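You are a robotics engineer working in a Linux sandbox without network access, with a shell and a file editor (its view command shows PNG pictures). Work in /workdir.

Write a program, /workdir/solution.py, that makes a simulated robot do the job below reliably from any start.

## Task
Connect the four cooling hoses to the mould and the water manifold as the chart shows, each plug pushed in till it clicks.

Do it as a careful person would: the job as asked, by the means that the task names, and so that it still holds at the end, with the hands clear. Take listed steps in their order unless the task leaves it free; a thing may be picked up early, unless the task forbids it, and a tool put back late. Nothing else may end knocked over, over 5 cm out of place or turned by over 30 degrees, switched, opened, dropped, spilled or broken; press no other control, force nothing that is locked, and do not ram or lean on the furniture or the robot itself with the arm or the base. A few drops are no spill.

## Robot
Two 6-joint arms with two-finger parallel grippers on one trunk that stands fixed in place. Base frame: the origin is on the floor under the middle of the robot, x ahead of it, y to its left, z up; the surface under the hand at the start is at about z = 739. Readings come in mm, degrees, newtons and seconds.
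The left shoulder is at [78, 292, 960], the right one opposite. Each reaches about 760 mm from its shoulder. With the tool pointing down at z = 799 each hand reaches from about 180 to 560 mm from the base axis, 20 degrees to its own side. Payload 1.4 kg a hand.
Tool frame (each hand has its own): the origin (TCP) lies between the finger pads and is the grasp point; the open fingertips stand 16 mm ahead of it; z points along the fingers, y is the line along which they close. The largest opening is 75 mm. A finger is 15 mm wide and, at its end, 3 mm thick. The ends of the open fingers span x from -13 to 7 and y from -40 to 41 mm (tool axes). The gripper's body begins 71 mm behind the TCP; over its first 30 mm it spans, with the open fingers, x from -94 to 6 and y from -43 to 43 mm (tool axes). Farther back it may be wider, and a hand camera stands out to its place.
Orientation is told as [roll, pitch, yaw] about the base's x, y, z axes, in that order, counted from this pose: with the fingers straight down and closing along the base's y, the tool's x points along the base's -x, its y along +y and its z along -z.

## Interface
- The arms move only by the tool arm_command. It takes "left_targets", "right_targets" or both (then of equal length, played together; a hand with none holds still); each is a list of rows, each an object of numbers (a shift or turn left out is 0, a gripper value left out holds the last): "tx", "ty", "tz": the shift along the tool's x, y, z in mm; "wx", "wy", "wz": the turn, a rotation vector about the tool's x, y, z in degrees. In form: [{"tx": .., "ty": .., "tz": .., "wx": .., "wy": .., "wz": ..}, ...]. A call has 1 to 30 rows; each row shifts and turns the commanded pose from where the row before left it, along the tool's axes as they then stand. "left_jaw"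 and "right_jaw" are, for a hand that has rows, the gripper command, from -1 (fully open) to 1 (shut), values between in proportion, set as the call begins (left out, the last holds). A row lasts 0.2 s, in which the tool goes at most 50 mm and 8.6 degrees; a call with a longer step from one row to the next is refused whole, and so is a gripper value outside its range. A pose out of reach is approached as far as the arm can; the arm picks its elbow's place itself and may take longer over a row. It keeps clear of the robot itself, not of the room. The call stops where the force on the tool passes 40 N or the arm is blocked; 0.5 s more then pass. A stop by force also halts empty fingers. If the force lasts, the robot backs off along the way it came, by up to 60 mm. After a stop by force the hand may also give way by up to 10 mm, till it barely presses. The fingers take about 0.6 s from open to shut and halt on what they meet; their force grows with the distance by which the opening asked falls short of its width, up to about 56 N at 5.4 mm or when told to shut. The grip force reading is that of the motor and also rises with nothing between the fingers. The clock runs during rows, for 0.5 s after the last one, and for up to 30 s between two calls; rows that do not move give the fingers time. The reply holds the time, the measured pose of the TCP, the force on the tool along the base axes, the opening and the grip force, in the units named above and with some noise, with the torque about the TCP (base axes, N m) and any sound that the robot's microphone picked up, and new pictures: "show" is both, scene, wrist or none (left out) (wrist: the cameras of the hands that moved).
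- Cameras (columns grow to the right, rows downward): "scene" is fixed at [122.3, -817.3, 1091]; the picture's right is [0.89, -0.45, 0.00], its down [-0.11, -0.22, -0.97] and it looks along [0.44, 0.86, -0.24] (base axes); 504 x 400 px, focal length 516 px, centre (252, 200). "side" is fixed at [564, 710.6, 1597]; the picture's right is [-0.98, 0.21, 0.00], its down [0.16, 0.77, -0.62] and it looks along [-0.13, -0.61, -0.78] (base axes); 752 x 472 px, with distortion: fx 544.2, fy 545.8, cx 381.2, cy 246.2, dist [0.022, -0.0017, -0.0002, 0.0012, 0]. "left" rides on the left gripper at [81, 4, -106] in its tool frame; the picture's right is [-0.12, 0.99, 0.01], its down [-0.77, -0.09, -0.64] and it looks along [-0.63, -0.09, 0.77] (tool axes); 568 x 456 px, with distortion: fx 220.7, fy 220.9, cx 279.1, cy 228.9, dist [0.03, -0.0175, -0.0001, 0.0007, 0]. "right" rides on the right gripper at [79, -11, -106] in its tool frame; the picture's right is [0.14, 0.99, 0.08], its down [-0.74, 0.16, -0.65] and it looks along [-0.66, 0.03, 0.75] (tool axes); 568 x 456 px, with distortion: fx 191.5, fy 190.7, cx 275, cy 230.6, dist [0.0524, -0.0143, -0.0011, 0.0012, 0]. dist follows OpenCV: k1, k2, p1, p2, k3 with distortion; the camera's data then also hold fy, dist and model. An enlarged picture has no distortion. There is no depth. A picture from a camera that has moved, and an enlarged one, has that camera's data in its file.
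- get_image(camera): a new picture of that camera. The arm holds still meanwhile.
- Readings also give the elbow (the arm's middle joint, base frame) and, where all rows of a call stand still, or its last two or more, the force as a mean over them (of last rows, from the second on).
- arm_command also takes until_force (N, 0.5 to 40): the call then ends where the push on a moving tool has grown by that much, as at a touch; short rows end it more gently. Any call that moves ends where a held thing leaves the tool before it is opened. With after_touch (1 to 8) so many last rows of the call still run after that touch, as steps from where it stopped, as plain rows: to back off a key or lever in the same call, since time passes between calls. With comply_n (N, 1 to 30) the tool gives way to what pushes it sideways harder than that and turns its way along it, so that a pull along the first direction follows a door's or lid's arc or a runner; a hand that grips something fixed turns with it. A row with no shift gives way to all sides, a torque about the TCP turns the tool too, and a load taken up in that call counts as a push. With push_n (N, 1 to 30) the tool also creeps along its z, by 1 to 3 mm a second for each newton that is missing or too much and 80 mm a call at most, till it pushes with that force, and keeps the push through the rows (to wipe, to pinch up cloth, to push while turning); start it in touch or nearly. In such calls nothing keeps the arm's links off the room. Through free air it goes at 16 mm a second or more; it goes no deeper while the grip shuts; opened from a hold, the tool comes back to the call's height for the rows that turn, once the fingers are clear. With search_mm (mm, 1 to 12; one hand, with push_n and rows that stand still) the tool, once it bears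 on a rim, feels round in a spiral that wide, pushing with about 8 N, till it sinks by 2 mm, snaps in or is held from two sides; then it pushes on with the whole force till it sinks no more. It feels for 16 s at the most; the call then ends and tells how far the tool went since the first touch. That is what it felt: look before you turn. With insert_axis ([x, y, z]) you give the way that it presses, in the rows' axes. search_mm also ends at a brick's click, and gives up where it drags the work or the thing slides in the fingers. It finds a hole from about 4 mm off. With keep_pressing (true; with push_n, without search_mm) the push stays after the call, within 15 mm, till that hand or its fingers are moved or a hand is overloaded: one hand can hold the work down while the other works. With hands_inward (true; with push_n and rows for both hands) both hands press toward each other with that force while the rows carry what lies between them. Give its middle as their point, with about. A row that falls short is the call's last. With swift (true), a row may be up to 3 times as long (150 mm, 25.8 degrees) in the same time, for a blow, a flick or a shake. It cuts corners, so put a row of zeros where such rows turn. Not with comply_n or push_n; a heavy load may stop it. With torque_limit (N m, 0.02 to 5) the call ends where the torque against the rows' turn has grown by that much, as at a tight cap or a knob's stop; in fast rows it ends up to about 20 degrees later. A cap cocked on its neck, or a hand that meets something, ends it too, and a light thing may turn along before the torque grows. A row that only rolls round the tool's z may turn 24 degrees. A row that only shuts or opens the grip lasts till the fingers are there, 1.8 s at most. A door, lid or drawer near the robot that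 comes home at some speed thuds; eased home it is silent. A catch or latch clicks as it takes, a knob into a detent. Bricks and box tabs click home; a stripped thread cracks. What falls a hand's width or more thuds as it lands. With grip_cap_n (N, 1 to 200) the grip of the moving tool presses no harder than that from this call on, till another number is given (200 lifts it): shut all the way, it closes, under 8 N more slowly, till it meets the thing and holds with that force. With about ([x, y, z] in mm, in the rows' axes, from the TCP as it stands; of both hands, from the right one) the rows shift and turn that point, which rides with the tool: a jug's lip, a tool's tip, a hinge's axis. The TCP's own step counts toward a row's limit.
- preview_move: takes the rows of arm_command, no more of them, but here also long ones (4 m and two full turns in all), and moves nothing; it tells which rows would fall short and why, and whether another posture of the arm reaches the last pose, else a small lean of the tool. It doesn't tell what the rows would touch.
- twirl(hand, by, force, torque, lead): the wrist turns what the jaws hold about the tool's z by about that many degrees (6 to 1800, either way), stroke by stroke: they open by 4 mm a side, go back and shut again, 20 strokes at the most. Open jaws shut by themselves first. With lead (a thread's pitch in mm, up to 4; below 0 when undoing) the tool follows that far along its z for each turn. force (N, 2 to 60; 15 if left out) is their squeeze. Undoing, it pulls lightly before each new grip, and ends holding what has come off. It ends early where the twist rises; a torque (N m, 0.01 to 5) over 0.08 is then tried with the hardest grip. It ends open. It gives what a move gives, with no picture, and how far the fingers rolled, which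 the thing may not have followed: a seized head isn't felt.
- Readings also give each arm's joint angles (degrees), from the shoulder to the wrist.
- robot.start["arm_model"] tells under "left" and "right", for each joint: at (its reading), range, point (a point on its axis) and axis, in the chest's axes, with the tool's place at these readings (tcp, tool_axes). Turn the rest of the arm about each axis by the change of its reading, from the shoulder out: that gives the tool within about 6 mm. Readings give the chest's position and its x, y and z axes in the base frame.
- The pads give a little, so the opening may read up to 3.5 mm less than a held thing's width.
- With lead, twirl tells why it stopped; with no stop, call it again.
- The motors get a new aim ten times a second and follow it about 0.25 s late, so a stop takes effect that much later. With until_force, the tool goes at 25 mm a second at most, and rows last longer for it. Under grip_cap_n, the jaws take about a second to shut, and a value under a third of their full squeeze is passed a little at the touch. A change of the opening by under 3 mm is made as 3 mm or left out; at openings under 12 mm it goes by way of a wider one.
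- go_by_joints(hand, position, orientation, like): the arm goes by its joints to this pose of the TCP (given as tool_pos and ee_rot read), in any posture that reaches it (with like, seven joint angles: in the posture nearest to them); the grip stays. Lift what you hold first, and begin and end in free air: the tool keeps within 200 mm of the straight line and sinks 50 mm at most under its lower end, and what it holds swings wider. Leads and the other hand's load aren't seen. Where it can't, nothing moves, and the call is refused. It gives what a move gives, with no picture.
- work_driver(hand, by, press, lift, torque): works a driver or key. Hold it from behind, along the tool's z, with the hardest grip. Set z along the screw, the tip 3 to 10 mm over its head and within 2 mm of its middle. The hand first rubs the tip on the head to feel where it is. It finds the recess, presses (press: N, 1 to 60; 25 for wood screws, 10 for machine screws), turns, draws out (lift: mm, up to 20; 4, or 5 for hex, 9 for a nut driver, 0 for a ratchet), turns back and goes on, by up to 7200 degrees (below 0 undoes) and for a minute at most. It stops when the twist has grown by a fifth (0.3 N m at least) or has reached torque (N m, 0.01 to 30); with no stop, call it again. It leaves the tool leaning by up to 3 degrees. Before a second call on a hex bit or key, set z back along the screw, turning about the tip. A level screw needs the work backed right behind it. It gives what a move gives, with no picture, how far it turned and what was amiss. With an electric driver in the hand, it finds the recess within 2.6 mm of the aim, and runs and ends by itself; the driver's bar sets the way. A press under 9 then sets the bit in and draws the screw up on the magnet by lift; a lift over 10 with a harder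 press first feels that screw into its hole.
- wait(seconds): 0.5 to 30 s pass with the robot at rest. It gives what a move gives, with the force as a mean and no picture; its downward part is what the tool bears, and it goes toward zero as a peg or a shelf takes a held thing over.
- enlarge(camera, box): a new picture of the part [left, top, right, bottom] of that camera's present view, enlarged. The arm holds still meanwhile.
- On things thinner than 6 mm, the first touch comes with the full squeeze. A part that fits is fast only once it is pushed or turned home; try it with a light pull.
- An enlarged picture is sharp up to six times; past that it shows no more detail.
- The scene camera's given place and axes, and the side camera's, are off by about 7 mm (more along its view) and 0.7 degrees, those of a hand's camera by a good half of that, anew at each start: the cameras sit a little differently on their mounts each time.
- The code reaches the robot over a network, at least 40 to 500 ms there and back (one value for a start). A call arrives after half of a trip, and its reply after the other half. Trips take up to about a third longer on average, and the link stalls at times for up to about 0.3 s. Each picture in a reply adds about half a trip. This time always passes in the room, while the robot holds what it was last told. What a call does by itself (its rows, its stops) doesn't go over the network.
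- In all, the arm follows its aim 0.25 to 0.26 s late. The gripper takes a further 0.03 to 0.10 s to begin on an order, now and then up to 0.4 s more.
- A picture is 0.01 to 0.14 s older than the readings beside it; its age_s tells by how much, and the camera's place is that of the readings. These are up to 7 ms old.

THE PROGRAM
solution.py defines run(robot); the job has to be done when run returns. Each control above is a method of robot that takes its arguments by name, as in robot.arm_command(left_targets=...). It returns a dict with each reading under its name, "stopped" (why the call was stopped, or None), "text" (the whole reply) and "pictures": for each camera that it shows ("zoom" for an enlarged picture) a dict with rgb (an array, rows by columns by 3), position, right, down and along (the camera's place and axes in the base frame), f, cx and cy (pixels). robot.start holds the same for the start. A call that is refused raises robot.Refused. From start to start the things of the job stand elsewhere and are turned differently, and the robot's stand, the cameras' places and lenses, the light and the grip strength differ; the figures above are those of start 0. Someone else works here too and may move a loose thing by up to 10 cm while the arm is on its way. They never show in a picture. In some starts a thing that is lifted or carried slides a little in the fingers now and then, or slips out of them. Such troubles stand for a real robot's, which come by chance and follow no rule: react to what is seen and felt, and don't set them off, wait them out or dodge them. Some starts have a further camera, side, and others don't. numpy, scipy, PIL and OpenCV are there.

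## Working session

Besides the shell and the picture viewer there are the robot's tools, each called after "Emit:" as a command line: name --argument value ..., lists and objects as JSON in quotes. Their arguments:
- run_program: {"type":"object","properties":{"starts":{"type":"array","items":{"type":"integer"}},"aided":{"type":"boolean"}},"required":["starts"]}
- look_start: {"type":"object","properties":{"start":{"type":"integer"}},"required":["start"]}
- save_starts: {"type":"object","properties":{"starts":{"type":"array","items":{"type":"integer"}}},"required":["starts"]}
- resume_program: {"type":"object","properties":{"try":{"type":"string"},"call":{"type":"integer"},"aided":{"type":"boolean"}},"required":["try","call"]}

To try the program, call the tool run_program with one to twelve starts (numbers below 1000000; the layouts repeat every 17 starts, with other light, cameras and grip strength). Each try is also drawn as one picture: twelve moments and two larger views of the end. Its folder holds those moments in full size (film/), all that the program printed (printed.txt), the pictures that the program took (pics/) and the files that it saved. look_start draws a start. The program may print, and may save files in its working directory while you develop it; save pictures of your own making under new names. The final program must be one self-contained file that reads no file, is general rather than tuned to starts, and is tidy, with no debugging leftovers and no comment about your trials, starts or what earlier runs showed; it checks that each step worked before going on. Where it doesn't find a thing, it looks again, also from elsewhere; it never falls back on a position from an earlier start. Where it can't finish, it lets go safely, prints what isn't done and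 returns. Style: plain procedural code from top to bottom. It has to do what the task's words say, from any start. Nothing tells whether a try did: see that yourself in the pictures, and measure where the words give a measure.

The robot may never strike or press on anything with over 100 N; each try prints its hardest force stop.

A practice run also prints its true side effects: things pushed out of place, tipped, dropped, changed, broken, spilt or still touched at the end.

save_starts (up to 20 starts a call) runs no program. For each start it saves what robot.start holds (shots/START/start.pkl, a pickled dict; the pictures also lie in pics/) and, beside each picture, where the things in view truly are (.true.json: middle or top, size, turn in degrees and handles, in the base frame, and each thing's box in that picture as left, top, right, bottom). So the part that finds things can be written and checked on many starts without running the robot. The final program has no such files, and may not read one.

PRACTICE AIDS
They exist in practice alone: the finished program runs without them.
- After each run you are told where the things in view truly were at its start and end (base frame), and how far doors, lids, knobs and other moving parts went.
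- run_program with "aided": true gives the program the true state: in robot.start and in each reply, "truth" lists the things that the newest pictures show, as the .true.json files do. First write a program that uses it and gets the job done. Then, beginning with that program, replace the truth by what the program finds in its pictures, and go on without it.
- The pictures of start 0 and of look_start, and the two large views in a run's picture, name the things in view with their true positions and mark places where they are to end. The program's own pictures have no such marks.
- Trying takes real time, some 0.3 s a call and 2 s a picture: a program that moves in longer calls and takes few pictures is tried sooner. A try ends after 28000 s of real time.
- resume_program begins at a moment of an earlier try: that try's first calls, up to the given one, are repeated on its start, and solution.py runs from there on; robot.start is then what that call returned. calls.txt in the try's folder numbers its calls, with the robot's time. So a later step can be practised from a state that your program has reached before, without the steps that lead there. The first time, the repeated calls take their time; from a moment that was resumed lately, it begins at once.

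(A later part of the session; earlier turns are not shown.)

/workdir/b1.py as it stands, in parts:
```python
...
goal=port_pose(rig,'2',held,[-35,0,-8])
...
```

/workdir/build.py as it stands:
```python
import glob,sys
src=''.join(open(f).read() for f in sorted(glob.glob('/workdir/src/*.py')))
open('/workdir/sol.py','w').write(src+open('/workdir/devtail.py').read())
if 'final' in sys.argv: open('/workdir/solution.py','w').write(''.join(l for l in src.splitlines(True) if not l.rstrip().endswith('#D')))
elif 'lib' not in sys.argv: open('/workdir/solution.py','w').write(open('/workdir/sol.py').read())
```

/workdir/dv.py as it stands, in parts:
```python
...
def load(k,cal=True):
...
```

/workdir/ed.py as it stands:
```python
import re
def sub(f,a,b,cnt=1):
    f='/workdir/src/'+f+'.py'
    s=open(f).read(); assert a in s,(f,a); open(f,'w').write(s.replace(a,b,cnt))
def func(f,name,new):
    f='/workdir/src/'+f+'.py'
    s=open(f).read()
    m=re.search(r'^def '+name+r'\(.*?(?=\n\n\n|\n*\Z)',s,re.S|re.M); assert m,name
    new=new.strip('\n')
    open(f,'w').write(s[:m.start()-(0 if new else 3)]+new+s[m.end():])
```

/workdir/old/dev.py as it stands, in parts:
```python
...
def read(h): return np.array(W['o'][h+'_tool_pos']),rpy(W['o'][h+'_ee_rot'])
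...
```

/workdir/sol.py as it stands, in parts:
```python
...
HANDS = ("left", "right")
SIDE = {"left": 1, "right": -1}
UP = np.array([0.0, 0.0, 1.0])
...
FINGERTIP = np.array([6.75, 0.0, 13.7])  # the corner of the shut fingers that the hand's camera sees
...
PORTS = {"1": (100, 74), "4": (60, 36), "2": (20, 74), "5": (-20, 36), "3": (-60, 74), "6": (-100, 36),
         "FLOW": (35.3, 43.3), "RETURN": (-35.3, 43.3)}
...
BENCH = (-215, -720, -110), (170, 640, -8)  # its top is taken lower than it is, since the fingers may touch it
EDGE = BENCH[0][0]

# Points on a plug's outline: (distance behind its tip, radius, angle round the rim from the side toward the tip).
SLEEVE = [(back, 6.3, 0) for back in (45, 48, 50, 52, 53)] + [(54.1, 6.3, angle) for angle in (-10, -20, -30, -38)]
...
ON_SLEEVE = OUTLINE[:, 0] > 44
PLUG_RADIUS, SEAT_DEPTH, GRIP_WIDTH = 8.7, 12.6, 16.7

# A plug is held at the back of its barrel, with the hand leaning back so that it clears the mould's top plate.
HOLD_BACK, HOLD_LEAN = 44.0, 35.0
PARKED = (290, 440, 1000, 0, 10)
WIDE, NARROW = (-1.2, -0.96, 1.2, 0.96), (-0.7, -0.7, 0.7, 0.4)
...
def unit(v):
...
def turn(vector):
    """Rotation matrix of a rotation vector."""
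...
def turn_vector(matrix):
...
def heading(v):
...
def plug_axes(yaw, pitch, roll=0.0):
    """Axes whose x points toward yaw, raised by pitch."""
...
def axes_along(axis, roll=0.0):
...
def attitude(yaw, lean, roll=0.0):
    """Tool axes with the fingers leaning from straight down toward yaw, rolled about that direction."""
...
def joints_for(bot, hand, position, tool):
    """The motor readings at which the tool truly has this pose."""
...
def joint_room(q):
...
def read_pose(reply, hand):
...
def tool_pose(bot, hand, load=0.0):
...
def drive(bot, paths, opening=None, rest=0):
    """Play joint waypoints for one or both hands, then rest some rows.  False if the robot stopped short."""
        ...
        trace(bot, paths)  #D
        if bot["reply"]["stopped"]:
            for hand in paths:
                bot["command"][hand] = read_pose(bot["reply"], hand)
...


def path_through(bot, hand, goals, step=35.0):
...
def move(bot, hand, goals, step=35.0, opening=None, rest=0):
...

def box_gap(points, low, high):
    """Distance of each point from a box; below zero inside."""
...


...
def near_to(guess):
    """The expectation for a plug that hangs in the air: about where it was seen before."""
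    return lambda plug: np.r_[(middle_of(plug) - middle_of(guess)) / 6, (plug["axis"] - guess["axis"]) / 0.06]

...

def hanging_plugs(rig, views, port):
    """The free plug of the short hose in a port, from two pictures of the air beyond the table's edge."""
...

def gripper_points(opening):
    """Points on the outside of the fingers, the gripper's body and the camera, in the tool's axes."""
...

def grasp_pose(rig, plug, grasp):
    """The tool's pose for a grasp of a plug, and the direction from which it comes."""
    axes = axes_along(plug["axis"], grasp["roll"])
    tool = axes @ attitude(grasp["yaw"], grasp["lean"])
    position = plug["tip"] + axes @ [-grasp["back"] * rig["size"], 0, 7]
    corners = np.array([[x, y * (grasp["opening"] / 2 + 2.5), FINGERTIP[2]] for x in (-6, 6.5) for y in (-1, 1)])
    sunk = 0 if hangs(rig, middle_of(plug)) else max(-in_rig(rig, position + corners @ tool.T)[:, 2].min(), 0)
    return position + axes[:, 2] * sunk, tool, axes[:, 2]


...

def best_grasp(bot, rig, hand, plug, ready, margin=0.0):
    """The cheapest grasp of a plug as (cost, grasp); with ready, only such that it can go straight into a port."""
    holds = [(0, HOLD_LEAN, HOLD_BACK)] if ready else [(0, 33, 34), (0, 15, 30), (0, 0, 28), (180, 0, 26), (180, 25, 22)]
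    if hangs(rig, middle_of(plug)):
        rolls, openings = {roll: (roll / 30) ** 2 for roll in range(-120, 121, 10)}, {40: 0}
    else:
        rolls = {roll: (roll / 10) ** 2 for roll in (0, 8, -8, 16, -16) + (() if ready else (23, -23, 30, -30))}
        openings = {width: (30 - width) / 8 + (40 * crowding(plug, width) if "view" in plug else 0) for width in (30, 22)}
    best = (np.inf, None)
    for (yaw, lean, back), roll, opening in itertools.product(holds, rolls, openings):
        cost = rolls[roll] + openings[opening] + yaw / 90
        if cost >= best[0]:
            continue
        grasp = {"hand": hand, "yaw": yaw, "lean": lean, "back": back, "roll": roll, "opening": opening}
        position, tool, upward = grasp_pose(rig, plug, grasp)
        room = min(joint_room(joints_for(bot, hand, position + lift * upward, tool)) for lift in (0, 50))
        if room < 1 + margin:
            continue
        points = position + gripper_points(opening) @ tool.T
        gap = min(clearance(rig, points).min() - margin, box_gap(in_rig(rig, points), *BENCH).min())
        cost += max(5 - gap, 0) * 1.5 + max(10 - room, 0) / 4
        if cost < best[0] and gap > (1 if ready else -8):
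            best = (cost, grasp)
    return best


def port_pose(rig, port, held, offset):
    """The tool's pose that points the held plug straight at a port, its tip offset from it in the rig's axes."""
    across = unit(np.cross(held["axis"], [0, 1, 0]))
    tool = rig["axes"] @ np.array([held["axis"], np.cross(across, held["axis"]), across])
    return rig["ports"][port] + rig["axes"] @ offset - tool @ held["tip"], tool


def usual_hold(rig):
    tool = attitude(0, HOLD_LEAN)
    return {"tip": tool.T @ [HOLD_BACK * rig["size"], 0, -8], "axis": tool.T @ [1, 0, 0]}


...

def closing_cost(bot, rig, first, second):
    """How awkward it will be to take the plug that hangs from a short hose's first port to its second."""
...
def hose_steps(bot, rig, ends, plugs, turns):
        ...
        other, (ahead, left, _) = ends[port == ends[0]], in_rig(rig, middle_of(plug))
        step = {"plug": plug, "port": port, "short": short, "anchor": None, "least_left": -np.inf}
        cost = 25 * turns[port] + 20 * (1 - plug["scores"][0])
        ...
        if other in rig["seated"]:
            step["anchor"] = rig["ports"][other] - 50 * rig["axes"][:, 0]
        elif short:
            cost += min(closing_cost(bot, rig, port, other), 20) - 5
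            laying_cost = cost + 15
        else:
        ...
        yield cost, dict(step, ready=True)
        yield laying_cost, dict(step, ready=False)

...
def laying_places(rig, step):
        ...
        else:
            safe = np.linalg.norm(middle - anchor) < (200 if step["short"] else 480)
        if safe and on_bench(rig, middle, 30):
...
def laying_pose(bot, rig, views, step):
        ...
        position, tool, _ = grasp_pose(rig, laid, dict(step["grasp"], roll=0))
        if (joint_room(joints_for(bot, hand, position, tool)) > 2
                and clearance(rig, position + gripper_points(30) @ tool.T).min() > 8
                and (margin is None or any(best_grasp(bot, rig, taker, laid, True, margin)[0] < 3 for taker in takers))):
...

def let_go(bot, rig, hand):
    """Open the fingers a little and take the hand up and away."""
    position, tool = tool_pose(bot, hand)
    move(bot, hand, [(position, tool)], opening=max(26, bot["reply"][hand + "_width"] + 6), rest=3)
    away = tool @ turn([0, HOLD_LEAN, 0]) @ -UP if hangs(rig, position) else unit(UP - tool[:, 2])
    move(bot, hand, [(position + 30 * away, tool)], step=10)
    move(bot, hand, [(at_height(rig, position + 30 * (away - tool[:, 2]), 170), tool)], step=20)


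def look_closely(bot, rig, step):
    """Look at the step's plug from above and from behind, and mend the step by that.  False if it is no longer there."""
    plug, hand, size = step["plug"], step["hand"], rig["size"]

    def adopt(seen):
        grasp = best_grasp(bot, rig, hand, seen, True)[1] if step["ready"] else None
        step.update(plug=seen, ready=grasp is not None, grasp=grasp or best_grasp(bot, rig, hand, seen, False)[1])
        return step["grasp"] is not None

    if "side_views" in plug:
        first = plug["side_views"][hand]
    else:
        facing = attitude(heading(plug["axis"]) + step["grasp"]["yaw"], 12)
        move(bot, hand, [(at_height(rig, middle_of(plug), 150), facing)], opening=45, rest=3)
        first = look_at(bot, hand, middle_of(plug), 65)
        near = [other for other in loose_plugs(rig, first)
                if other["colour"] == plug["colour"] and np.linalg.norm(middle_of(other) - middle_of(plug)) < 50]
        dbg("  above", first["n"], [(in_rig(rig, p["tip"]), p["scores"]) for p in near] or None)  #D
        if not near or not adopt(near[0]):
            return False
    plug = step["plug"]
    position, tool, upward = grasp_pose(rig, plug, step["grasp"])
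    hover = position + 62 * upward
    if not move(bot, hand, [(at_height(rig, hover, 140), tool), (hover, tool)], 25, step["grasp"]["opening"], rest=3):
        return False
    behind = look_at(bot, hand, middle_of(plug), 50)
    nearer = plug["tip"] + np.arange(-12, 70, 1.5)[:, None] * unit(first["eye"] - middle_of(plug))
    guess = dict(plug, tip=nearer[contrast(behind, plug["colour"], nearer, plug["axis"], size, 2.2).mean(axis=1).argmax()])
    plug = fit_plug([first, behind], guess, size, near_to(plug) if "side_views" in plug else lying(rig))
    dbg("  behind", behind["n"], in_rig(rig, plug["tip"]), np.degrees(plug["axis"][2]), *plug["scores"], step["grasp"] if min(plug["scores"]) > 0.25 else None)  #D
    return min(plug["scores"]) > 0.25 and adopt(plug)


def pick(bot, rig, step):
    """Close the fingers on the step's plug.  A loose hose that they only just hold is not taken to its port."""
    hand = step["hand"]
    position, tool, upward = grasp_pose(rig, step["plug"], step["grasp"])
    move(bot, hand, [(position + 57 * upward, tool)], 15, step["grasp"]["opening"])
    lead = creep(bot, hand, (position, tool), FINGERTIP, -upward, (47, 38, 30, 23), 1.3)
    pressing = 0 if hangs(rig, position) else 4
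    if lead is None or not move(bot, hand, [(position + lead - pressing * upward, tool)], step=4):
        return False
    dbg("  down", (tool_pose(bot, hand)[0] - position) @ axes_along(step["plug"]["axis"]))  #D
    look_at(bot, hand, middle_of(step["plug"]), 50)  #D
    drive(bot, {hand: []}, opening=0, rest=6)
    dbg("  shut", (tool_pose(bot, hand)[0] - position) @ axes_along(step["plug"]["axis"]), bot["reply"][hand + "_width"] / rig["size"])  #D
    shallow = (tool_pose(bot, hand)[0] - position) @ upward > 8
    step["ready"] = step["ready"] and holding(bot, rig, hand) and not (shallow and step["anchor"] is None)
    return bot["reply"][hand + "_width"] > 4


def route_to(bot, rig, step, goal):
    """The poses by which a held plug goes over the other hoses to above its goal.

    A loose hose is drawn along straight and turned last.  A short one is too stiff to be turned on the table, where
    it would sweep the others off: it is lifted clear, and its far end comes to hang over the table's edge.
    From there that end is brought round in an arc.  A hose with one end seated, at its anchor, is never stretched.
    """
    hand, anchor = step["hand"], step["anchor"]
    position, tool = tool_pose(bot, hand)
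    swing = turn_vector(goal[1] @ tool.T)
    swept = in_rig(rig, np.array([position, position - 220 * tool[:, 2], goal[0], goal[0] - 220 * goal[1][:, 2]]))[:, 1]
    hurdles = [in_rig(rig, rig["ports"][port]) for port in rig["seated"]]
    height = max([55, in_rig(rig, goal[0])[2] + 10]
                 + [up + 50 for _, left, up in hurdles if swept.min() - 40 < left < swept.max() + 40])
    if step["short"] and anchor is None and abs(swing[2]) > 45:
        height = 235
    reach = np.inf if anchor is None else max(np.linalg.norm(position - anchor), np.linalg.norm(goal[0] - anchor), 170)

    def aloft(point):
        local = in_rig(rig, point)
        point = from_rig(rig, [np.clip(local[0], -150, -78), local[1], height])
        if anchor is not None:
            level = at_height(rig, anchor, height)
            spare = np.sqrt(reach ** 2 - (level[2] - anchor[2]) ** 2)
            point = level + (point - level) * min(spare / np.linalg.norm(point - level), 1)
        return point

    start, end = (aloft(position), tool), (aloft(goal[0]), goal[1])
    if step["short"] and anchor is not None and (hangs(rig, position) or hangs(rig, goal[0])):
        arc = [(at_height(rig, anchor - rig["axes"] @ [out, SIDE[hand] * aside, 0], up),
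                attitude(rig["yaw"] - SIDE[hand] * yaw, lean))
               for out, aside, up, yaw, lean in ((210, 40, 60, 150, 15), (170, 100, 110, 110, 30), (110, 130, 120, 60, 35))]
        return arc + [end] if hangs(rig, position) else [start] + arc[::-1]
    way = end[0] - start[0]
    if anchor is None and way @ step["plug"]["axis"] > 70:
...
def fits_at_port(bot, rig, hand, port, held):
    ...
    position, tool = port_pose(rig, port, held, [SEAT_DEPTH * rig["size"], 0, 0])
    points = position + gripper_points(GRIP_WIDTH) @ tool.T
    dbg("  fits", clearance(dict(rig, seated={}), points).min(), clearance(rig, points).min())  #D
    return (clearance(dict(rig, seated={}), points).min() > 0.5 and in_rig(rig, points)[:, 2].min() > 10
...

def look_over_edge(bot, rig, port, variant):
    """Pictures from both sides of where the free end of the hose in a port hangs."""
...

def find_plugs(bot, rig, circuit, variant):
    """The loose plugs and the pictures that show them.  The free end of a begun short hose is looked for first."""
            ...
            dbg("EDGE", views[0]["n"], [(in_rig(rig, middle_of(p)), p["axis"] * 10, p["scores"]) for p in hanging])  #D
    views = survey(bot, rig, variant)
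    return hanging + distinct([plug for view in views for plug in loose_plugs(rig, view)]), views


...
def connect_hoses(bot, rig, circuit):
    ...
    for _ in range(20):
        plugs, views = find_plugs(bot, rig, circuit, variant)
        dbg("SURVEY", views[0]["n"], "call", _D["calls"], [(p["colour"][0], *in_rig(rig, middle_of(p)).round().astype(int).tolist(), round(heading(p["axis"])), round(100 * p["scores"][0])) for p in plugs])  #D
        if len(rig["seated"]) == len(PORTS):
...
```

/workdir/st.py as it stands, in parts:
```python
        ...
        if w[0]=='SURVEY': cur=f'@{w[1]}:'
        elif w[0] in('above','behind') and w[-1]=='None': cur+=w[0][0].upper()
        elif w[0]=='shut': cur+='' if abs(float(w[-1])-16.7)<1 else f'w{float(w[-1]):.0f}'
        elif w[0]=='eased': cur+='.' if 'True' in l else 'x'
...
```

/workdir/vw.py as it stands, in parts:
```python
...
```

View /workdir/view/a.png

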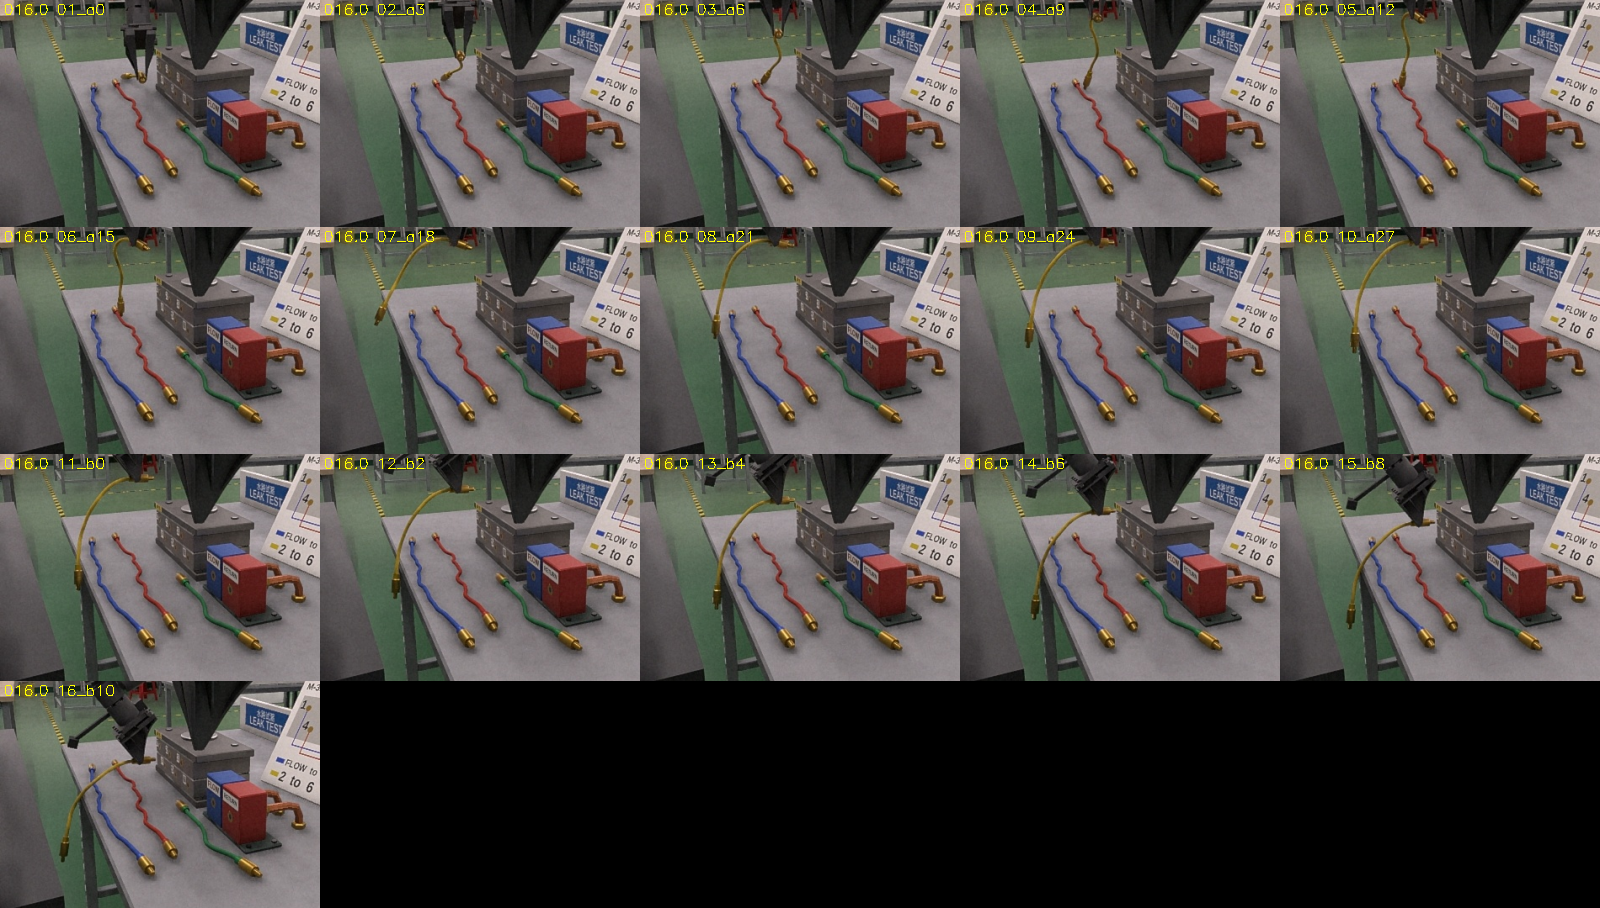

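```bash
cd /workdir && python3 - <<'E'
import pickle,numpy as np,re
from sol import *
L=pickle.load(open('runs/014_start13/log.pkl','rb'))
n=0
for i,(c,o) in enumerate(L['trace']):
    r='reach' in o['text']
    if r or n: n+=1
    if 0<n<22 and 'left' in c:
        p,R=read_pose(o,'left')
        print(i,o['time_s'],(p-c['left'][0]),turn_vector(R@c['left'][1].T),[l[50:] for l in o['text'].split('\n') if 'reach' in l])
E
cat c5.py; ls data | head -60 | tr '\n' ' '
```

```text
57 183.7 [  0.2   0.5 121.5] [-0.   0.   0.3] ["rm can: row 7 (row 7: the arm would meet the robot's body; short by 19.0 mm and 0.0 degrees)"]
58 185.0 [ -5.2   1.1 124.6] [-0.2  0.8  2. ] ["rm can: row 1 (row 1: the arm would meet the robot's body; short by 6.0 mm and 2.0 degrees)"]
59 185.9 [-11.6   1.2 132.3] [-0.2  0.8  2.1] ["rm can: row 1 (row 1: the arm would meet the robot's body; short by 5.0 mm and 0.0 degrees)"]
60 186.7 [-17.4   1.2 139.3] [-0.3  0.8  2.1] ["rm can: row 1 (row 1: the arm would meet the robot's body; short by 3.0 mm and 0.0 degrees)"]
61 187.6 [-28.2   2.2 151.1] [-0.3  0.9  2.1] ["rm can: row 1 (row 1: the arm would meet the robot's body; short by 3.0 mm and 0.0 degrees)"]
62 188.5 [-38.5   3.2 162. ] [-0.4  1.   2.1] ["rm can: row 1 (row 1: the arm would meet the robot's body; short by 4.0 mm and 0.0 degrees)"]
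63 189.8 [-44.4   4.1 167.8] [-0.4  1.   2.1] ["rm can: row 3 (row 3: the arm would meet the robot's body; short by 3.0 mm and 0.0 degrees)"]
64 191.1 [-50.3   5.1 173.5] [-0.4  1.   2.1] []
65 192.4 [-56.2   6.1 179.3] [-0.5  1.1  2.1] []
66 193.7 [-62.2   7.1 185.1] [-0.5  1.1  2. ] []
67 194.7 [-68.1   8.1 190.8] [-0.5  1.1  2. ] ["rm can: row 2 (row 2: the arm would meet the robot's body; short by 3.0 mm and 0.0 degrees)"]
68 196.0 [-74.    9.1 196.6] [-0.6  1.1  2. ] ["rm can: row 3 (row 3: the arm would meet the robot's body; short by 3.0 mm and 0.0 degrees)"]
69 196.9 [-93.3  10.2 218.5] [-0.7  1.2  2. ] ["rm can: row 1 (row 1: the arm would meet the robot's body; short by 4.0 mm and 0.0 degrees)"]
70 199.3 [-93.4  10.9 216.9] [-0.7  1.2  1.6] []
72 202.1 [-53.1   6.4 127.9] [-0.1  0.4  0.9] ["rm can: row 5 (row 5: the arm would meet the robot's body; short by 29.0 mm and 0.0 degrees)"]
73 203.6 [-51.6   5.6 129.3] [-0.6  0.4  1.1] []
74 204.5 [-50.9   5.2 127.2] [-0.7  0.4  1. ] []
75 210.4 [-55.    8.1 124.3] [-0.   0.6  0.9] []
76 213.9 [-65.1  -7.7  77.9] [-12.   -7.9 -38.4] ['rm can: row 7 (row 7: joint 4 at its end (1 is at the shoulder); short by 11.0 mm and 7.0 degrees)']
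77 221.8 [ 94.2 -46.3  33.8] [-12.   -7.4 -38.1] []
from dv import *
C={'yellow':['2','6'],'green':['5','3'],'red':['4','RETURN'],'blue':['1','FLOW']}
for k in eval(sys.argv[1]):
    bot,V,L=load(k);rig=pickle.load(open(f'data/r{k}.pkl','rb'));t=time.time()
    P=distinct([p for v in V[40:44] for p in loose_plugs(rig,v)]);t1=time.time()
    print(k,len(P),end=' ')
    st=choose_step(bot,rig,C,P,[]);t2=time.time()
    if not st['ready']: print('    from',in_rig(rig,middle_of(st['plug'])),end='');laying_pose(bot,rig,V[40:44],st)
print(t1-t,t2-t1)
0.pkl 1.pkl 10.pkl 11.pkl 12.pkl 13.pkl 14.pkl 15.pkl 16.pkl 2.pkl 3.pkl 4.pkl 5.pkl 6.pkl 7.pkl 8.pkl 9.pkl e0.pkl e1.pkl e10.pkl e11.pkl e12.pkl e13.pkl e14.pkl e15.pkl e16.pkl e2.pkl e3.pkl e4.pkl e5.pkl e6.pkl e7.pkl e8.pkl e9.pkl l0.npy l1.npy l10.npy l11.npy l12.npy l13.npy l14.npy l15.npy l16.npy l2.npy l3.npy l4.npy l5.npy l6.npy l7.npy l8.npy l9.npy r0.pkl r1.pkl r10.pkl r11.pkl r12.pkl r13.pkl r14.pkl r15.pkl r16.pkl 
```

```bash
cd /workdir && cp -r src old/src014 && python3 - <<'E'
from ed import *
sub('a_head','''EDGE = BENCH[0][0]
''','''EDGE = BENCH[0][0]
TRUNK = (-300, -500, 700), (166, 500, 852)  # the plate that carries the arms, in the base frame
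''')
sub('b_kin','''        if bot["reply"]["stopped"]:
            for hand''','''        if bot["reply"]["stopped"] or "out of reach" in bot["reply"]["text"]:
            for hand''')
# ---- seeing
func('e_plug','hangs','')
func('e_plug','hanging_plugs','''def plug_in_air(rig, views, colour, near):
    """The plug of a colour that two pictures show in the air near a point, or None."""
    size, ((first, pixels), (second, _)) = rig["size"], map(brass_patches, views)
    axes = np.array([plug_axes(yaw, pitch)[:, 0] for pitch in range(-60, 61, 10) for yaw in range(0, 360, 10)] * 4)
    shifts = axes * np.repeat([20, 25, 30, 35], len(axes) // 4)[:, None]
    tried, plugs = [], []
    for ray in bearings(views[0], pixels) @ views[0]["axes"].T:
        spots = views[0]["eye"] + np.arange(100, 500, 2)[:, None] * ray
        radii = np.array([sample(thickness, project(view, spots[None]))[0] * ((spots - view["eye"]) @ view["axes"][:, 2])
                          / view["f"] for view, thickness in zip(views, (first, second))])
        possible = (np.linalg.norm(spots - near, axis=1) < 90) & (radii.min(axis=0) > 4) & (radii.max(axis=0) < 13)
        radii = possible * radii.mean(axis=0)
        spot = spots[radii.argmax()]
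        if radii.max() < 5.5 or any(np.linalg.norm(spot - other) < 10 for other in tried):
            continue
        tried.append(spot)
        best = sum(contrast(view, colour, spot + shifts, axes, size, 3).mean(axis=1) for view in views).argmax()
        guess = {"colour": colour, "tip": spot + shifts[best], "axis": axes[best]}
        plugs.append(fit_plug(views, guess, size, near_to(guess)))
    return max((plug for plug in plugs if min(plug["scores"]) > 0.4), key=lambda plug: sum(plug["scores"]), default=None)


def trace_hose(rig, views, port):
    """Points 8 mm apart along the hose that leaves a port, as far as both pictures show it."""
    line, direction, seen = [anchor_at(rig, port)], -rig["axes"][:, 0], 0
    maps = [cv2.GaussianBlur(colour_maps(view)[rig["seated"][port]], (0, 0), 3.5 * view["f"] / np.linalg.norm(view["eye"] - line[0]))
            for view in views]
    steps = np.mgrid[8:9, -7:7:29j, -7:7:29j].reshape(3, -1).T
    while len(line) < min(seen + 6, 28):
        ahead = line[-1] + 8 * unit(steps) @ axes_along(direction).T
        shown = np.array([sample(blurred, project(view, ahead[None]))[0] for blurred, view in zip(maps, views)])
        best = np.argmax(shown.sum(axis=0) + 0.4 * unit(steps)[:, 0])
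        direction = unit(12 * direction + ahead[best] - line[-1])
        line.append(ahead[best])
        seen = len(line) if shown[:, best].min() > 0.3 else seen
    return np.array(line[:seen])
''')
sub('e_plug','''"""The expectation for a plug that hangs in the air: about where it was seen before."""''','''"""The expectation for a plug in the air: about where it was seen before."""''')
sub('d_rig','''def box_gap(''','''def anchor_at(rig, port):
    """Where the hose leaves the plug that sits in a port."""
    return rig["ports"][port] - 44 * rig["axes"][:, 0]


def box_gap(''')
# ---- planning
func('f_plan','gripper_points','''def hand_points(bot, hand, pose, opening):
    """Points on the outside of a hand's fingers, body and camera."""
    depths = [-62, -42, -20, 0, 13.7]
    z, share, side = (grid.ravel() for grid in np.meshgrid(np.linspace(-62, 13.7, 14), np.linspace(0, 1, 5), [-1, 1]))
    front, thickness = np.interp(z, depths, [-85, -50, -33, -17, -6]), np.interp(z, depths, [26, 20, 12, 6, 2.5])
    fingers = np.c_[FINGERTIP[0] + share * (front - FINGERTIP[0]), side * (opening / 2 + thickness), z]
    body = np.mgrid[-94:6:8j, -44:44:7j, -115:-71:4j].reshape(3, -1).T
    camera = bot["mount"][hand][0] + 24 * unit(np.mgrid[-1:1:4j, -1:1:4j, -1:1:4j].reshape(3, -1).T)
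    return pose[0] + np.vstack([fingers, body, camera]) @ pose[1].T


def leeway(bot, hand, pose):
    """How many degrees a pose leaves to the joints' ends, or millimetres to the robot's trunk if those are fewer."""
    return min(joint_room(joints_for(bot, hand, *pose)), box_gap(hand_points(bot, hand, pose, 40), *TRUNK).min() - 8)
''')
func('f_plan','grasp_pose','''def grasp_pose(rig, plug, grasp):
    """The tool's pose for a grasp of a plug, and the direction from which it comes."""
    axes = axes_along(plug["axis"], grasp["roll"])
    tool = axes @ attitude(grasp["yaw"], grasp["lean"])
    position = plug["tip"] + axes @ [-grasp["back"] * rig["size"], 0, grasp["above"]]
    corners = np.array([[x, y * (grasp["opening"] / 2 + 2.5), FINGERTIP[2]] for x in (-6, 6.5) for y in (-1, 1)])
    sunk = max(-in_rig(rig, position + corners @ tool.T)[:, 2].min(), 0)
    return position + axes[:, 2] * sunk, tool, axes[:, 2]
''')
func('f_plan','best_grasp','''def best_grasp(bot, rig, hand, plug, ready, margin=0.0):
    """The cheapest grasp of a lying plug as (cost, grasp); with ready, only such that it can go straight into a port."""
    holds = [(0, HOLD_LEAN, HOLD_BACK)] if ready else [(0, 33, 34), (0, 15, 30), (0, 0, 28), (180, 0, 26), (180, 25, 22)]
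    rolls = (0, 8, -8, 16, -16) + (() if ready else (23, -23, 30, -30))
    openings = {width: (30 - width) / 8 + (40 * crowding(plug, width) if "view" in plug else 0) for width in (30, 22)}
    best = (np.inf, None)
    for (yaw, lean, back), roll, opening in itertools.product(holds, rolls, openings):
        cost = (roll / 10) ** 2 + openings[opening] + yaw / 90
        if cost >= best[0]:
            continue
        grasp = {"yaw": yaw, "lean": lean, "roll": roll, "back": back, "above": 7, "opening": opening}
        position, tool, upward = grasp_pose(rig, plug, grasp)
        room = min(leeway(bot, hand, (position + lift * upward, tool)) for lift in (0, 50))
        if room < 1 + margin:
            continue
        points = hand_points(bot, hand, (position, tool), opening)
        gap = min(clearance(rig, points).min() - margin, box_gap(in_rig(rig, points), *BENCH).min())
        cost += max(5 - gap, 0) * 1.5 + max(10 - room, 0) / 4
        if cost < best[0] and gap > (1 if ready else -8):
            best = (cost, grasp)
    return best


def hose_grip(bot, rig, hand, line):
    """The best grip of a traced hose, or None: far out and facing its end, yet above all that lies on the table.

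    The hand can't turn fully toward the robot, so it may stand askew by an angle through which it first bends the hose.
    """
    grips = itertools.product(range(9, len(line) - 2), (0, 15, 30, 40, 50, 60), (20, 30, 40))
    for i, skew, lean in sorted(grips, key=lambda grip: -8 * grip[0] + abs(grip[1] - 15) + grip[2]):
        axes = turn([0, 0, SIDE[hand] * skew]) @ axes_along(unit(line[i + 2] - line[i - 2]))
        tool = axes @ attitude(0, lean)
        position = line[i] - tool @ [-3, 0, 3]
        if in_rig(rig, line[i])[2] > 18 and min(leeway(bot, hand, (position + lift * UP, tool)) for lift in (0, 60)) > 3:
            return {"position": position, "tool": tool, "lean": lean, "skew": skew, "length": 8 * i}
    return None
''')
func('f_plan','closing_cost','''def closing_cost(bot, rig, hand, first, second):
    """How awkward it is for a hand to bring the free end of the hose in one port round to another."""
    return reach_cost(bot, rig, hand, second) + 12 * (SIDE[hand] * (port_left(rig, second) - port_left(rig, first)) > 0)
''')
sub('f_plan','''step["anchor"] = rig["ports"][other] - 50 * rig["axes"][:, 0]''','''step["anchor"] = anchor_at(rig, other)''')
sub('f_plan','''cost += min(closing_cost(bot, rig, port, other), 20) - 5
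''','''cost += min(closing_cost(bot, rig, hand, port, other) for hand in HANDS) - PORTS[port][1] / 15
''')
sub('f_plan','''step = {"plug": plug, "port": port, "short": short, "anchor": None, "least_left": -np.inf}''','''step = {"plug": plug, "port": port, "other": other, "short": short, "anchor": None, "least_left": -np.inf}''')
sub('f_plan','''        yield laying_cost, dict(step, ready=False)''','''        if not short or step["anchor"] is None:
            yield laying_cost, dict(step, ready=False)''')
func('f_plan','choose_step','''def hose_options(bot, rig, ends, plugs, turns):
    """Each hand's ways to get one hose on, with their costs.  A step without a plug fetches a free end by its hose."""
    for (cost, step), hand in itertools.product(hose_steps(bot, rig, ends, plugs, turns), HANDS):
        grasp_cost, grasp = best_grasp(bot, rig, hand, step["plug"], step["ready"], 2.5 * step["ready"])
        cost += grasp_cost + (reach_cost(bot, rig, hand, step["port"]) if step["ready"] else 0)
        yield cost, dict(step, hand=hand, grasp=grasp, place=middle_of(step["plug"]))
    for (other, port), hand in itertools.product((ends, ends[::-1]), HANDS):
        if is_short(rig, ends) and other in rig["seated"] and port in turns:
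            anchor = anchor_at(rig, other)
            yield (25 * turns[port] + 5 + closing_cost(bot, rig, hand, other, port),
                   {"plug": None, "port": port, "other": other, "short": True, "anchor": anchor, "ready": True,
                    "hand": hand, "place": anchor})


def choose_step(bot, rig, circuit, plugs, setbacks):
    """The easiest next step, or None.  What has gone wrong before counts as harder."""
    options, turns = [], port_turns(rig, circuit)
    for colour, ends in circuit.items():
        for cost, step in hose_options(bot, rig, ends, [plug for plug in plugs if plug["colour"] == colour], turns):
            cost += sum(3 + 4 * (setback["hand"] == step["hand"]) + 5 * (setback["ready"] == step["ready"])
                        for setback in setbacks if np.linalg.norm(setback["place"] - step["place"]) < 30)
            options.append((cost, step))
    options = sorted((option for option in options if option[0] < np.inf), key=lambda option: option[0])
    dbg("options", [(round(c), o["port"], o["hand"][0], o["ready"], round(in_rig(rig, o["place"])[1])) for c, o in options[:6]])  #D
    return options[0][1] if options else None
''')
sub('f_plan','''        if (joint_room(joints_for(bot, hand, position, tool)) > 2
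                and clearance(rig, position + gripper_points(30) @ tool.T).min() > 8''','''        if (leeway(bot, hand, (position, tool)) > 2
                and clearance(rig, hand_points(bot, hand, (position, tool), 30)).min() > 8''')
sub('f_plan','''np.linalg.norm(middle - anchor) < (200 if step["short"] else 480)''','''np.linalg.norm(middle - anchor) < 480''')
# ---- acting
func('g_act','let_go','''def let_go(bot, rig, hand):
    """Open the fingers a little and take the hand up and away."""
    position, tool = tool_pose(bot, hand)
    move(bot, hand, [(position, tool)], opening=np.clip(bot["reply"][hand + "_width"] + 6, 26, 75), rest=3)
    away = unit(UP - tool[:, 2])
    move(bot, hand, [(position + 30 * away, tool)], step=10)
    move(bot, hand, [(at_height(rig, position + 30 * (away - tool[:, 2]), 180), tool)], step=20)
''')
func('g_act','look_closely','''def look_closely(bot, rig, step):
    """Look at the step's plug from above and from behind, and mend the step by that.  False if it is no longer there."""
    plug, hand, size = step["plug"], step["hand"], rig["size"]

    def adopt(seen):
        grasp = best_grasp(bot, rig, hand, seen, True)[1] if step["ready"] else None
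        step.update(plug=seen, ready=grasp is not None, grasp=grasp or best_grasp(bot, rig, hand, seen, False)[1])
        return step["grasp"] is not None

    facing = attitude(heading(plug["axis"]) + step["grasp"]["yaw"], 12)
    move(bot, hand, [(at_height(rig, middle_of(plug), 150), facing)], opening=45, rest=3)
    above = look_at(bot, hand, middle_of(plug), 65)
    near = [other for other in loose_plugs(rig, above)
            if other["colour"] == plug["colour"] and np.linalg.norm(middle_of(other) - middle_of(plug)) < 50]
    dbg("  above", above["n"], [(in_rig(rig, p["tip"]), p["scores"]) for p in near] or None)  #D
    if not near or not adopt(near[0]):
        return False
    plug = step["plug"]
    position, tool, upward = grasp_pose(rig, plug, step["grasp"])
    hover = position + 62 * upward
    if not move(bot, hand, [(at_height(rig, hover, 140), tool), (hover, tool)], 25, step["grasp"]["opening"], rest=3):
        return False
    behind = look_at(bot, hand, middle_of(plug), 50)
    nearer = plug["tip"] + np.arange(-12, 70, 1.5)[:, None] * unit(above["eye"] - middle_of(plug))
    guess = dict(plug, tip=nearer[contrast(behind, plug["colour"], nearer, plug["axis"], size, 2.2).mean(axis=1).argmax()])
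    plug = fit_plug([above, behind], guess, size, lying(rig))
    dbg("  behind", behind["n"], in_rig(rig, plug["tip"]), np.degrees(plug["axis"][2]), *plug["scores"], list(step["grasp"].values()) if min(plug["scores"]) > 0.25 else None)  #D
    return min(plug["scores"]) > 0.25 and adopt(plug)


def close_on(bot, hand, pose, upward, opening, pressing=0):
    """Bring the open fingers down to a pose and shut them.  True if they hold something."""
    position, tool = pose
    lead = None
    if move(bot, hand, [(position + 57 * upward, tool)], 20, opening):
        lead = creep(bot, hand, pose, FINGERTIP, -upward, (47, 38, 30, 23), 1.3)
    if lead is None or not move(bot, hand, [(position + lead - pressing * upward, tool)], step=4):
        return False
    down = (tool_pose(bot, hand)[0] - position) @ tool  #D
    n = look_at(bot, hand, position, 50)["n"]  #D
    drive(bot, {hand: []}, opening=0, rest=6)
    dbg("  shut", n, down, (tool_pose(bot, hand)[0] - position) @ tool, bot["reply"][hand + "_width"])  #D
    return bot["reply"][hand + "_width"] > 4
''')
func('g_act','pick','''def pick(bot, rig, step):
    """Take the step's plug from the table.  A loose hose that is only just held is not taken to its port."""
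    if not look_closely(bot, rig, step):
        return False
    hand, (position, tool, upward) = step["hand"], grasp_pose(rig, step["plug"], step["grasp"])
    picked = close_on(bot, hand, (position, tool), upward, step["grasp"]["opening"], pressing=4)
    shallow = (tool_pose(bot, hand)[0] - position) @ upward > 8
    step["ready"] = step["ready"] and holding(bot, rig, hand) and not (shallow and step["anchor"] is None)
    return picked


def lift_hose(bot, rig, step):
    """Grip the hose that hangs from the step's anchor and hold its end out toward the other hand.

    Returns about where its plug then is and which way that should point, or None.
    """
    hand, anchor, side = step["hand"], step["anchor"], SIDE[step["hand"]]
    for out, yaw in ((110, 80), (160, 65)):
        poses = {eye: (at_height(rig, anchor + rig["axes"] @ [-out, SIDE[eye] * 150, 0], 200),
                       attitude(rig["yaw"] - SIDE[eye] * yaw, 42)) for eye in HANDS}
        drive(bot, {eye: path_through(bot, eye, [poses[eye]]) for eye in HANDS}, opening=56, rest=4)
        span = [anchor, at_height(rig, anchor - 190 * rig["axes"][:, 0], 10)]
        line = trace_hose(rig, [look_at(bot, eye, span, 70) for eye in HANDS], step["other"])
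        grip = hose_grip(bot, rig, hand, line)
        dbg("  hose", len(_D["views"]) - 2, len(line), grip and (in_rig(rig, grip["position"]), *list(grip.values())[2:]))  #D
        if grip is not None:
            break
    else:
        return None
    park(bot, HANDS[hand == "left"])
    position, tool = grip["position"], grip["tool"]
    bent = anchor + turn([0, 0, side * grip["skew"] * 0.4]) @ (position - anchor)
    if not (move(bot, hand, [(at_height(rig, position, 170), tool), (position + 45 * UP, tool)], 25)
            and move(bot, hand, [(position, tool), (bent, tool)], step=8)):
        return None
    dbg("  astride", look_at(bot, hand, position, 60)["n"], (tool_pose(bot, hand)[0] - bent) @ tool)  #D
    drive(bot, {hand: []}, opening=0, rest=6)
    dbg("  gripped", bot["reply"][hand + "_width"])  #D
    chord, rise = 0.88 * grip["length"], (at_height(rig, anchor, 85) - anchor)[2]
    out = anchor + plug_axes(rig["yaw"] - side * 143, np.degrees(np.arcsin(rise / chord)))[:, 0] * chord
    axes = plug_axes(rig["yaw"] - side * 108, 25)
    route = [(bent + 15 * UP + 8 * unit(anchor - bent), tool), (out, axes @ attitude(0, grip["lean"]))]
    if not move(bot, hand, route, step=10, rest=2) or bot["reply"][hand + "_width"] < 4:
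        return None
    axis = plug_axes(rig["yaw"] - side * 108, 10)[:, 0]
    return {"tip": out + (SHORT_HOSE - grip["length"]) * axis, "axis": axis}


def find_held_end(bot, rig, helper, colour, wanted):
    """Look with the helping hand for the plug that the other holds out by its hose."""
    views = []
    for yaw in (25, -45):
        tool = attitude(heading(-wanted["axis"]) - SIDE[helper] * yaw, 35)
        move(bot, helper, [(middle_of(wanted) + 60 * wanted["axis"] + 95 * UP, tool)], opening=70, rest=3)
        views.append(look_at(bot, helper, middle_of(wanted), 95))
    plug = plug_in_air(rig, views, colour, middle_of(wanted))
    dbg("  air", views[0]["n"], plug and (in_rig(rig, plug["tip"]), (plug["tip"] - wanted["tip"]) @ axes_along(wanted["axis"]), np.degrees(plug["axis"] @ axes_along(wanted["axis"]))[1:], plug["scores"]))  #D
    return plug


def fetch_end(bot, rig, step):
    """Get hold of the plug that hangs over the table's edge: lift its hose, pass it to the other hand and take it back."""
    hand, helper, wanted = step["hand"], HANDS[step["hand"] == "left"], lift_hose(bot, rig, step)
    if wanted is None:
        return False
    for allowed in (12, 20, 30):
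        plug = find_held_end(bot, rig, helper, rig["seated"][step["other"]], wanted)
        if plug is None:
            return False
        *offered, upward = grasp_pose(rig, plug, FROM_THE_FRONT)
        askew = np.degrees(np.cross(plug["axis"], wanted["axis"]))
        if np.linalg.norm(askew) < allowed and leeway(bot, helper, offered) > 2:
            break
        position, tool = tool_pose(bot, hand)
        move(bot, hand, [(position, turn(askew) @ tool)], step=10)
        wanted["tip"] = position + turn(askew) @ (plug["tip"] - position)
    else:
        return False
    if not close_on(bot, helper, offered, upward, FROM_THE_FRONT["opening"]):
        let_go(bot, rig, helper)
        return False
    snap(bot, "offered")  #D
    drive(bot, {hand: []}, opening=FROM_BEHIND["opening"], rest=5)
    step["plug"] = dict(plug, tip=plug["tip"] + tool_pose(bot, helper)[0] - offered[0])
    dbg("  passed", (step["plug"]["tip"] - plug["tip"]) @ axes_along(plug["axis"]))  #D
    *taken, upward = grasp_pose(rig, step["plug"], FROM_BEHIND)
    picked = close_on(bot, hand, taken, upward, FROM_BEHIND["opening"])
    snap(bot, "taken")  #D
    let_go(bot, rig, helper)
    return picked
''')
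func('g_act','route_to','''def route_to(bot, rig, step, goal):
    """The poses by which a held plug goes over the other hoses to above its goal.

    A loose hose is drawn along straight and turned last.  A short one is too stiff to be turned on the table, where
    it would sweep the others off: it is lifted clear, and its far end comes to hang over the table's edge.
    A hose with one end seated, at its anchor, is never stretched.
    """
    hand, anchor = step["hand"], step["anchor"]
    position, tool = tool_pose(bot, hand)
    swing = turn_vector(goal[1] @ tool.T)
    swept = in_rig(rig, np.array([position, position - 220 * tool[:, 2], goal[0], goal[0] - 220 * goal[1][:, 2]]))[:, 1]
    hurdles = [in_rig(rig, rig["ports"][port]) for port in rig["seated"]]
    height = max([55, in_rig(rig, goal[0])[2] + 10]
                 + [up + 50 for _, left, up in hurdles if swept.min() - 40 < left < swept.max() + 40])
    if step["short"] and anchor is None and abs(swing[2]) > 45:
        height = 290
    reach = np.inf if anchor is None else max(np.linalg.norm(position - anchor), np.linalg.norm(goal[0] - anchor), 170)

    def aloft(point):
        local = in_rig(rig, point)
        point = from_rig(rig, [np.clip(local[0], -150, -78), local[1], height])
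        if anchor is not None:
            level = at_height(rig, anchor, height)
            spare = np.sqrt(reach ** 2 - (level[2] - anchor[2]) ** 2)
            point = level + (point - level) * min(spare / np.linalg.norm(point - level), 1)
        return point

    start, end = (aloft(position), tool), (aloft(goal[0]), goal[1])
    way = end[0] - start[0]
    if anchor is None and way @ step["plug"]["axis"] > 70:
        bends = [(end[0] - 50 * unit(way), turn(share * swing) @ tool) for share in np.linspace(0, 1, 9)]
        return [start] + [bend for bend in bends if leeway(bot, hand, bend) > 3][:1] + [end]
    return [start, end]
''')
sub('g_act','''    points = position + gripper_points(GRIP_WIDTH) @ tool.T
''','''    points = hand_points(bot, hand, (position, tool), GRIP_WIDTH)
''')
sub('g_act','''def let_go(''','''def park(bot, hand):
    move(bot, hand, [mirrored(hand, *PARKED)])


def let_go(''')
sub('a_head','''PARKED =''','''# The two grasps by which one hand passes a plug to the other.
FROM_THE_FRONT = {"yaw": 180, "lean": 70, "roll": 0, "back": 8, "above": 0, "opening": 45}
FROM_BEHIND = {"yaw": 0, "lean": HOLD_LEAN, "roll": 0, "back": 46, "above": 5, "opening": 40}
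PARKED =''')
sub('a_head','''PLUG_RADIUS, SEAT_DEPTH, GRIP_WIDTH = 8.7, 12.6, 16.7
''','''PLUG_RADIUS, SEAT_DEPTH, GRIP_WIDTH = 8.7, 12.6, 16.7
SHORT_HOSE = 295.0  # from behind one plug to the tip of the other
''')
func('z_run','look_over_edge','')
func('z_run','find_plugs','')
func('z_run','do_step','''def put_back(bot, rig, views, step):
    """Take a held plug to where it can be let go: a free place on the table, or out where a begun short hose hangs."""
    if step["short"] and step["anchor"] is not None:
        side = SIDE[step["hand"]]
        position = at_height(rig, step["anchor"] + rig["axes"] @ [-165, -side * 135, 0], 110)
        pose = position, attitude(rig["yaw"] - side * 120, HOLD_LEAN)
        move(bot, step["hand"], route_to(bot, rig, step, pose) + [pose], step=15)
    else:
        carry(bot, rig, step, laying_pose(bot, rig, views, step))


def do_step(bot, rig, views, step):
    """Pick a plug up and put it into its port or, failing that, in a better place.  True if it went in."""
    hand, other = step["hand"], HANDS[step["hand"] == "left"]
    if step["plug"] is None:
        picked = fetch_end(bot, rig, step)
    else:
        park(bot, other)
        picked = pick(bot, rig, step)
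    seated = picked and step["ready"] and plug_in(bot, rig, step)
    park(bot, other)
    if seated:
        rig["seated"][step["port"]] = step["plug"]["colour"]
    elif picked and bot["reply"][hand + "_width"] > 4:
        put_back(bot, rig, views, step)
    let_go(bot, rig, hand)
    snap(bot, "after " + step["port"])  #D
    dbg("STEP", "-", step["port"], hand, "fetch" if "grasp" not in step else "ready" if step["ready"] else "lay", bool(seated or picked and not step["ready"]))  #D
    return seated
''')
sub('z_run','''        plugs, views = find_plugs(bot, rig, circuit, variant)
''','''        views = survey(bot, rig, variant)
        plugs = distinct([plug for view in views for plug in loose_plugs(rig, view)])
''')
sub('g_act','''    let_go(bot, rig, helper)
    return picked''','''    let_go(bot, rig, helper)
    park(bot, helper)
    return picked''')
s=open('st.py').read()
s=s.replace("abs(float(w[-1])-16.7)<1 ","abs(float(w[-1])-16.7)<1.8 ").replace("in('above','behind')","in('above','behind','hose','air')").replace("cur+=w[0][0].upper()","cur+=w[0][:2].upper()")
open('st.py','w').write(s)
E
python3 build.py; grep -n "hangs\|gripper_points\|side_views" sol.py; cat > t13.py <<'E'
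from dv import *
for name,n,port in [('014_start0',58,'2'),('014_start2',79,'2'),('014_start3',60,'2'),('014_start6',69,'2'),('014_start8',61,'2'),('014_start12',60,'6'),('014_start13',66,'6'),('014_start15',74,'2')]:
    bot,V,L=load(name);rig=dict(L['notes']['rig'],seated={port:'yellow'})
    n=[int(l.split()[1]) for l in open(f'runs/{name}/log.txt') if l.startswith('EDGE')][0]
    t=time.time();line=trace_hose(rig,V[n:n+2],port)
    print(name,rig['origin'],len(line),in_rig(rig,line)[::5].round().astype(int).tolist())
    for h in HANDS:
        g=hose_grip(bot,rig,h,line);print('   ',h,g and (in_rig(rig,g['position']),*list(g.values())[2:]),end='')
    print(round(time.time()-t,1))
E
python3 t13.py
```

```text
1096:    """Grip the hose that hangs from the step's anchor and hold its end out toward the other hand.
1145:    """Get hold of the plug that hangs over the table's edge: lift its hose, pass it to the other hand and take it back."""
1381:    """Take a held plug to where it can be let go: a free place on the table, or out where a begun short hose hangs."""Traceback (most recent call last):
  File "/workdir/t13.py", line 6, in <module>
    print(name,rig['origin'],len(line),in_rig(rig,line)[::5].round().astype(int).tolist())
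                                       ~~~~~~^^^^^^^^^^
  File "/workdir/sol.py", line 571, in in_rig
    return (points - rig["origin"]) @ rig["axes"]
            ~~~~~~~^~~~~~~~~~~~~~~
ValueError: operands could not be broadcast together with shapes (0,) (3,) 
```

```bash
cd /workdir && grep -m1 EDGE runs/014_start{0,2,13}/log.txt | cut -c1-60; python3 vw.py 4 400 014.0=60,61 014.2=79,80; grep -c "" sol.py; grep -n "^$" sol.py | wc -l
```

```text
runs/014_start0/log.txt:EDGE 60 [(array([-251.9,    8.3,  -5
runs/014_start2/log.txt:EDGE 79 [(array([-262.8,   11.4,  -4
runs/014_start13/log.txt:EDGE 66 [(array([-297.3,  -96.6,  -
1474
271
```

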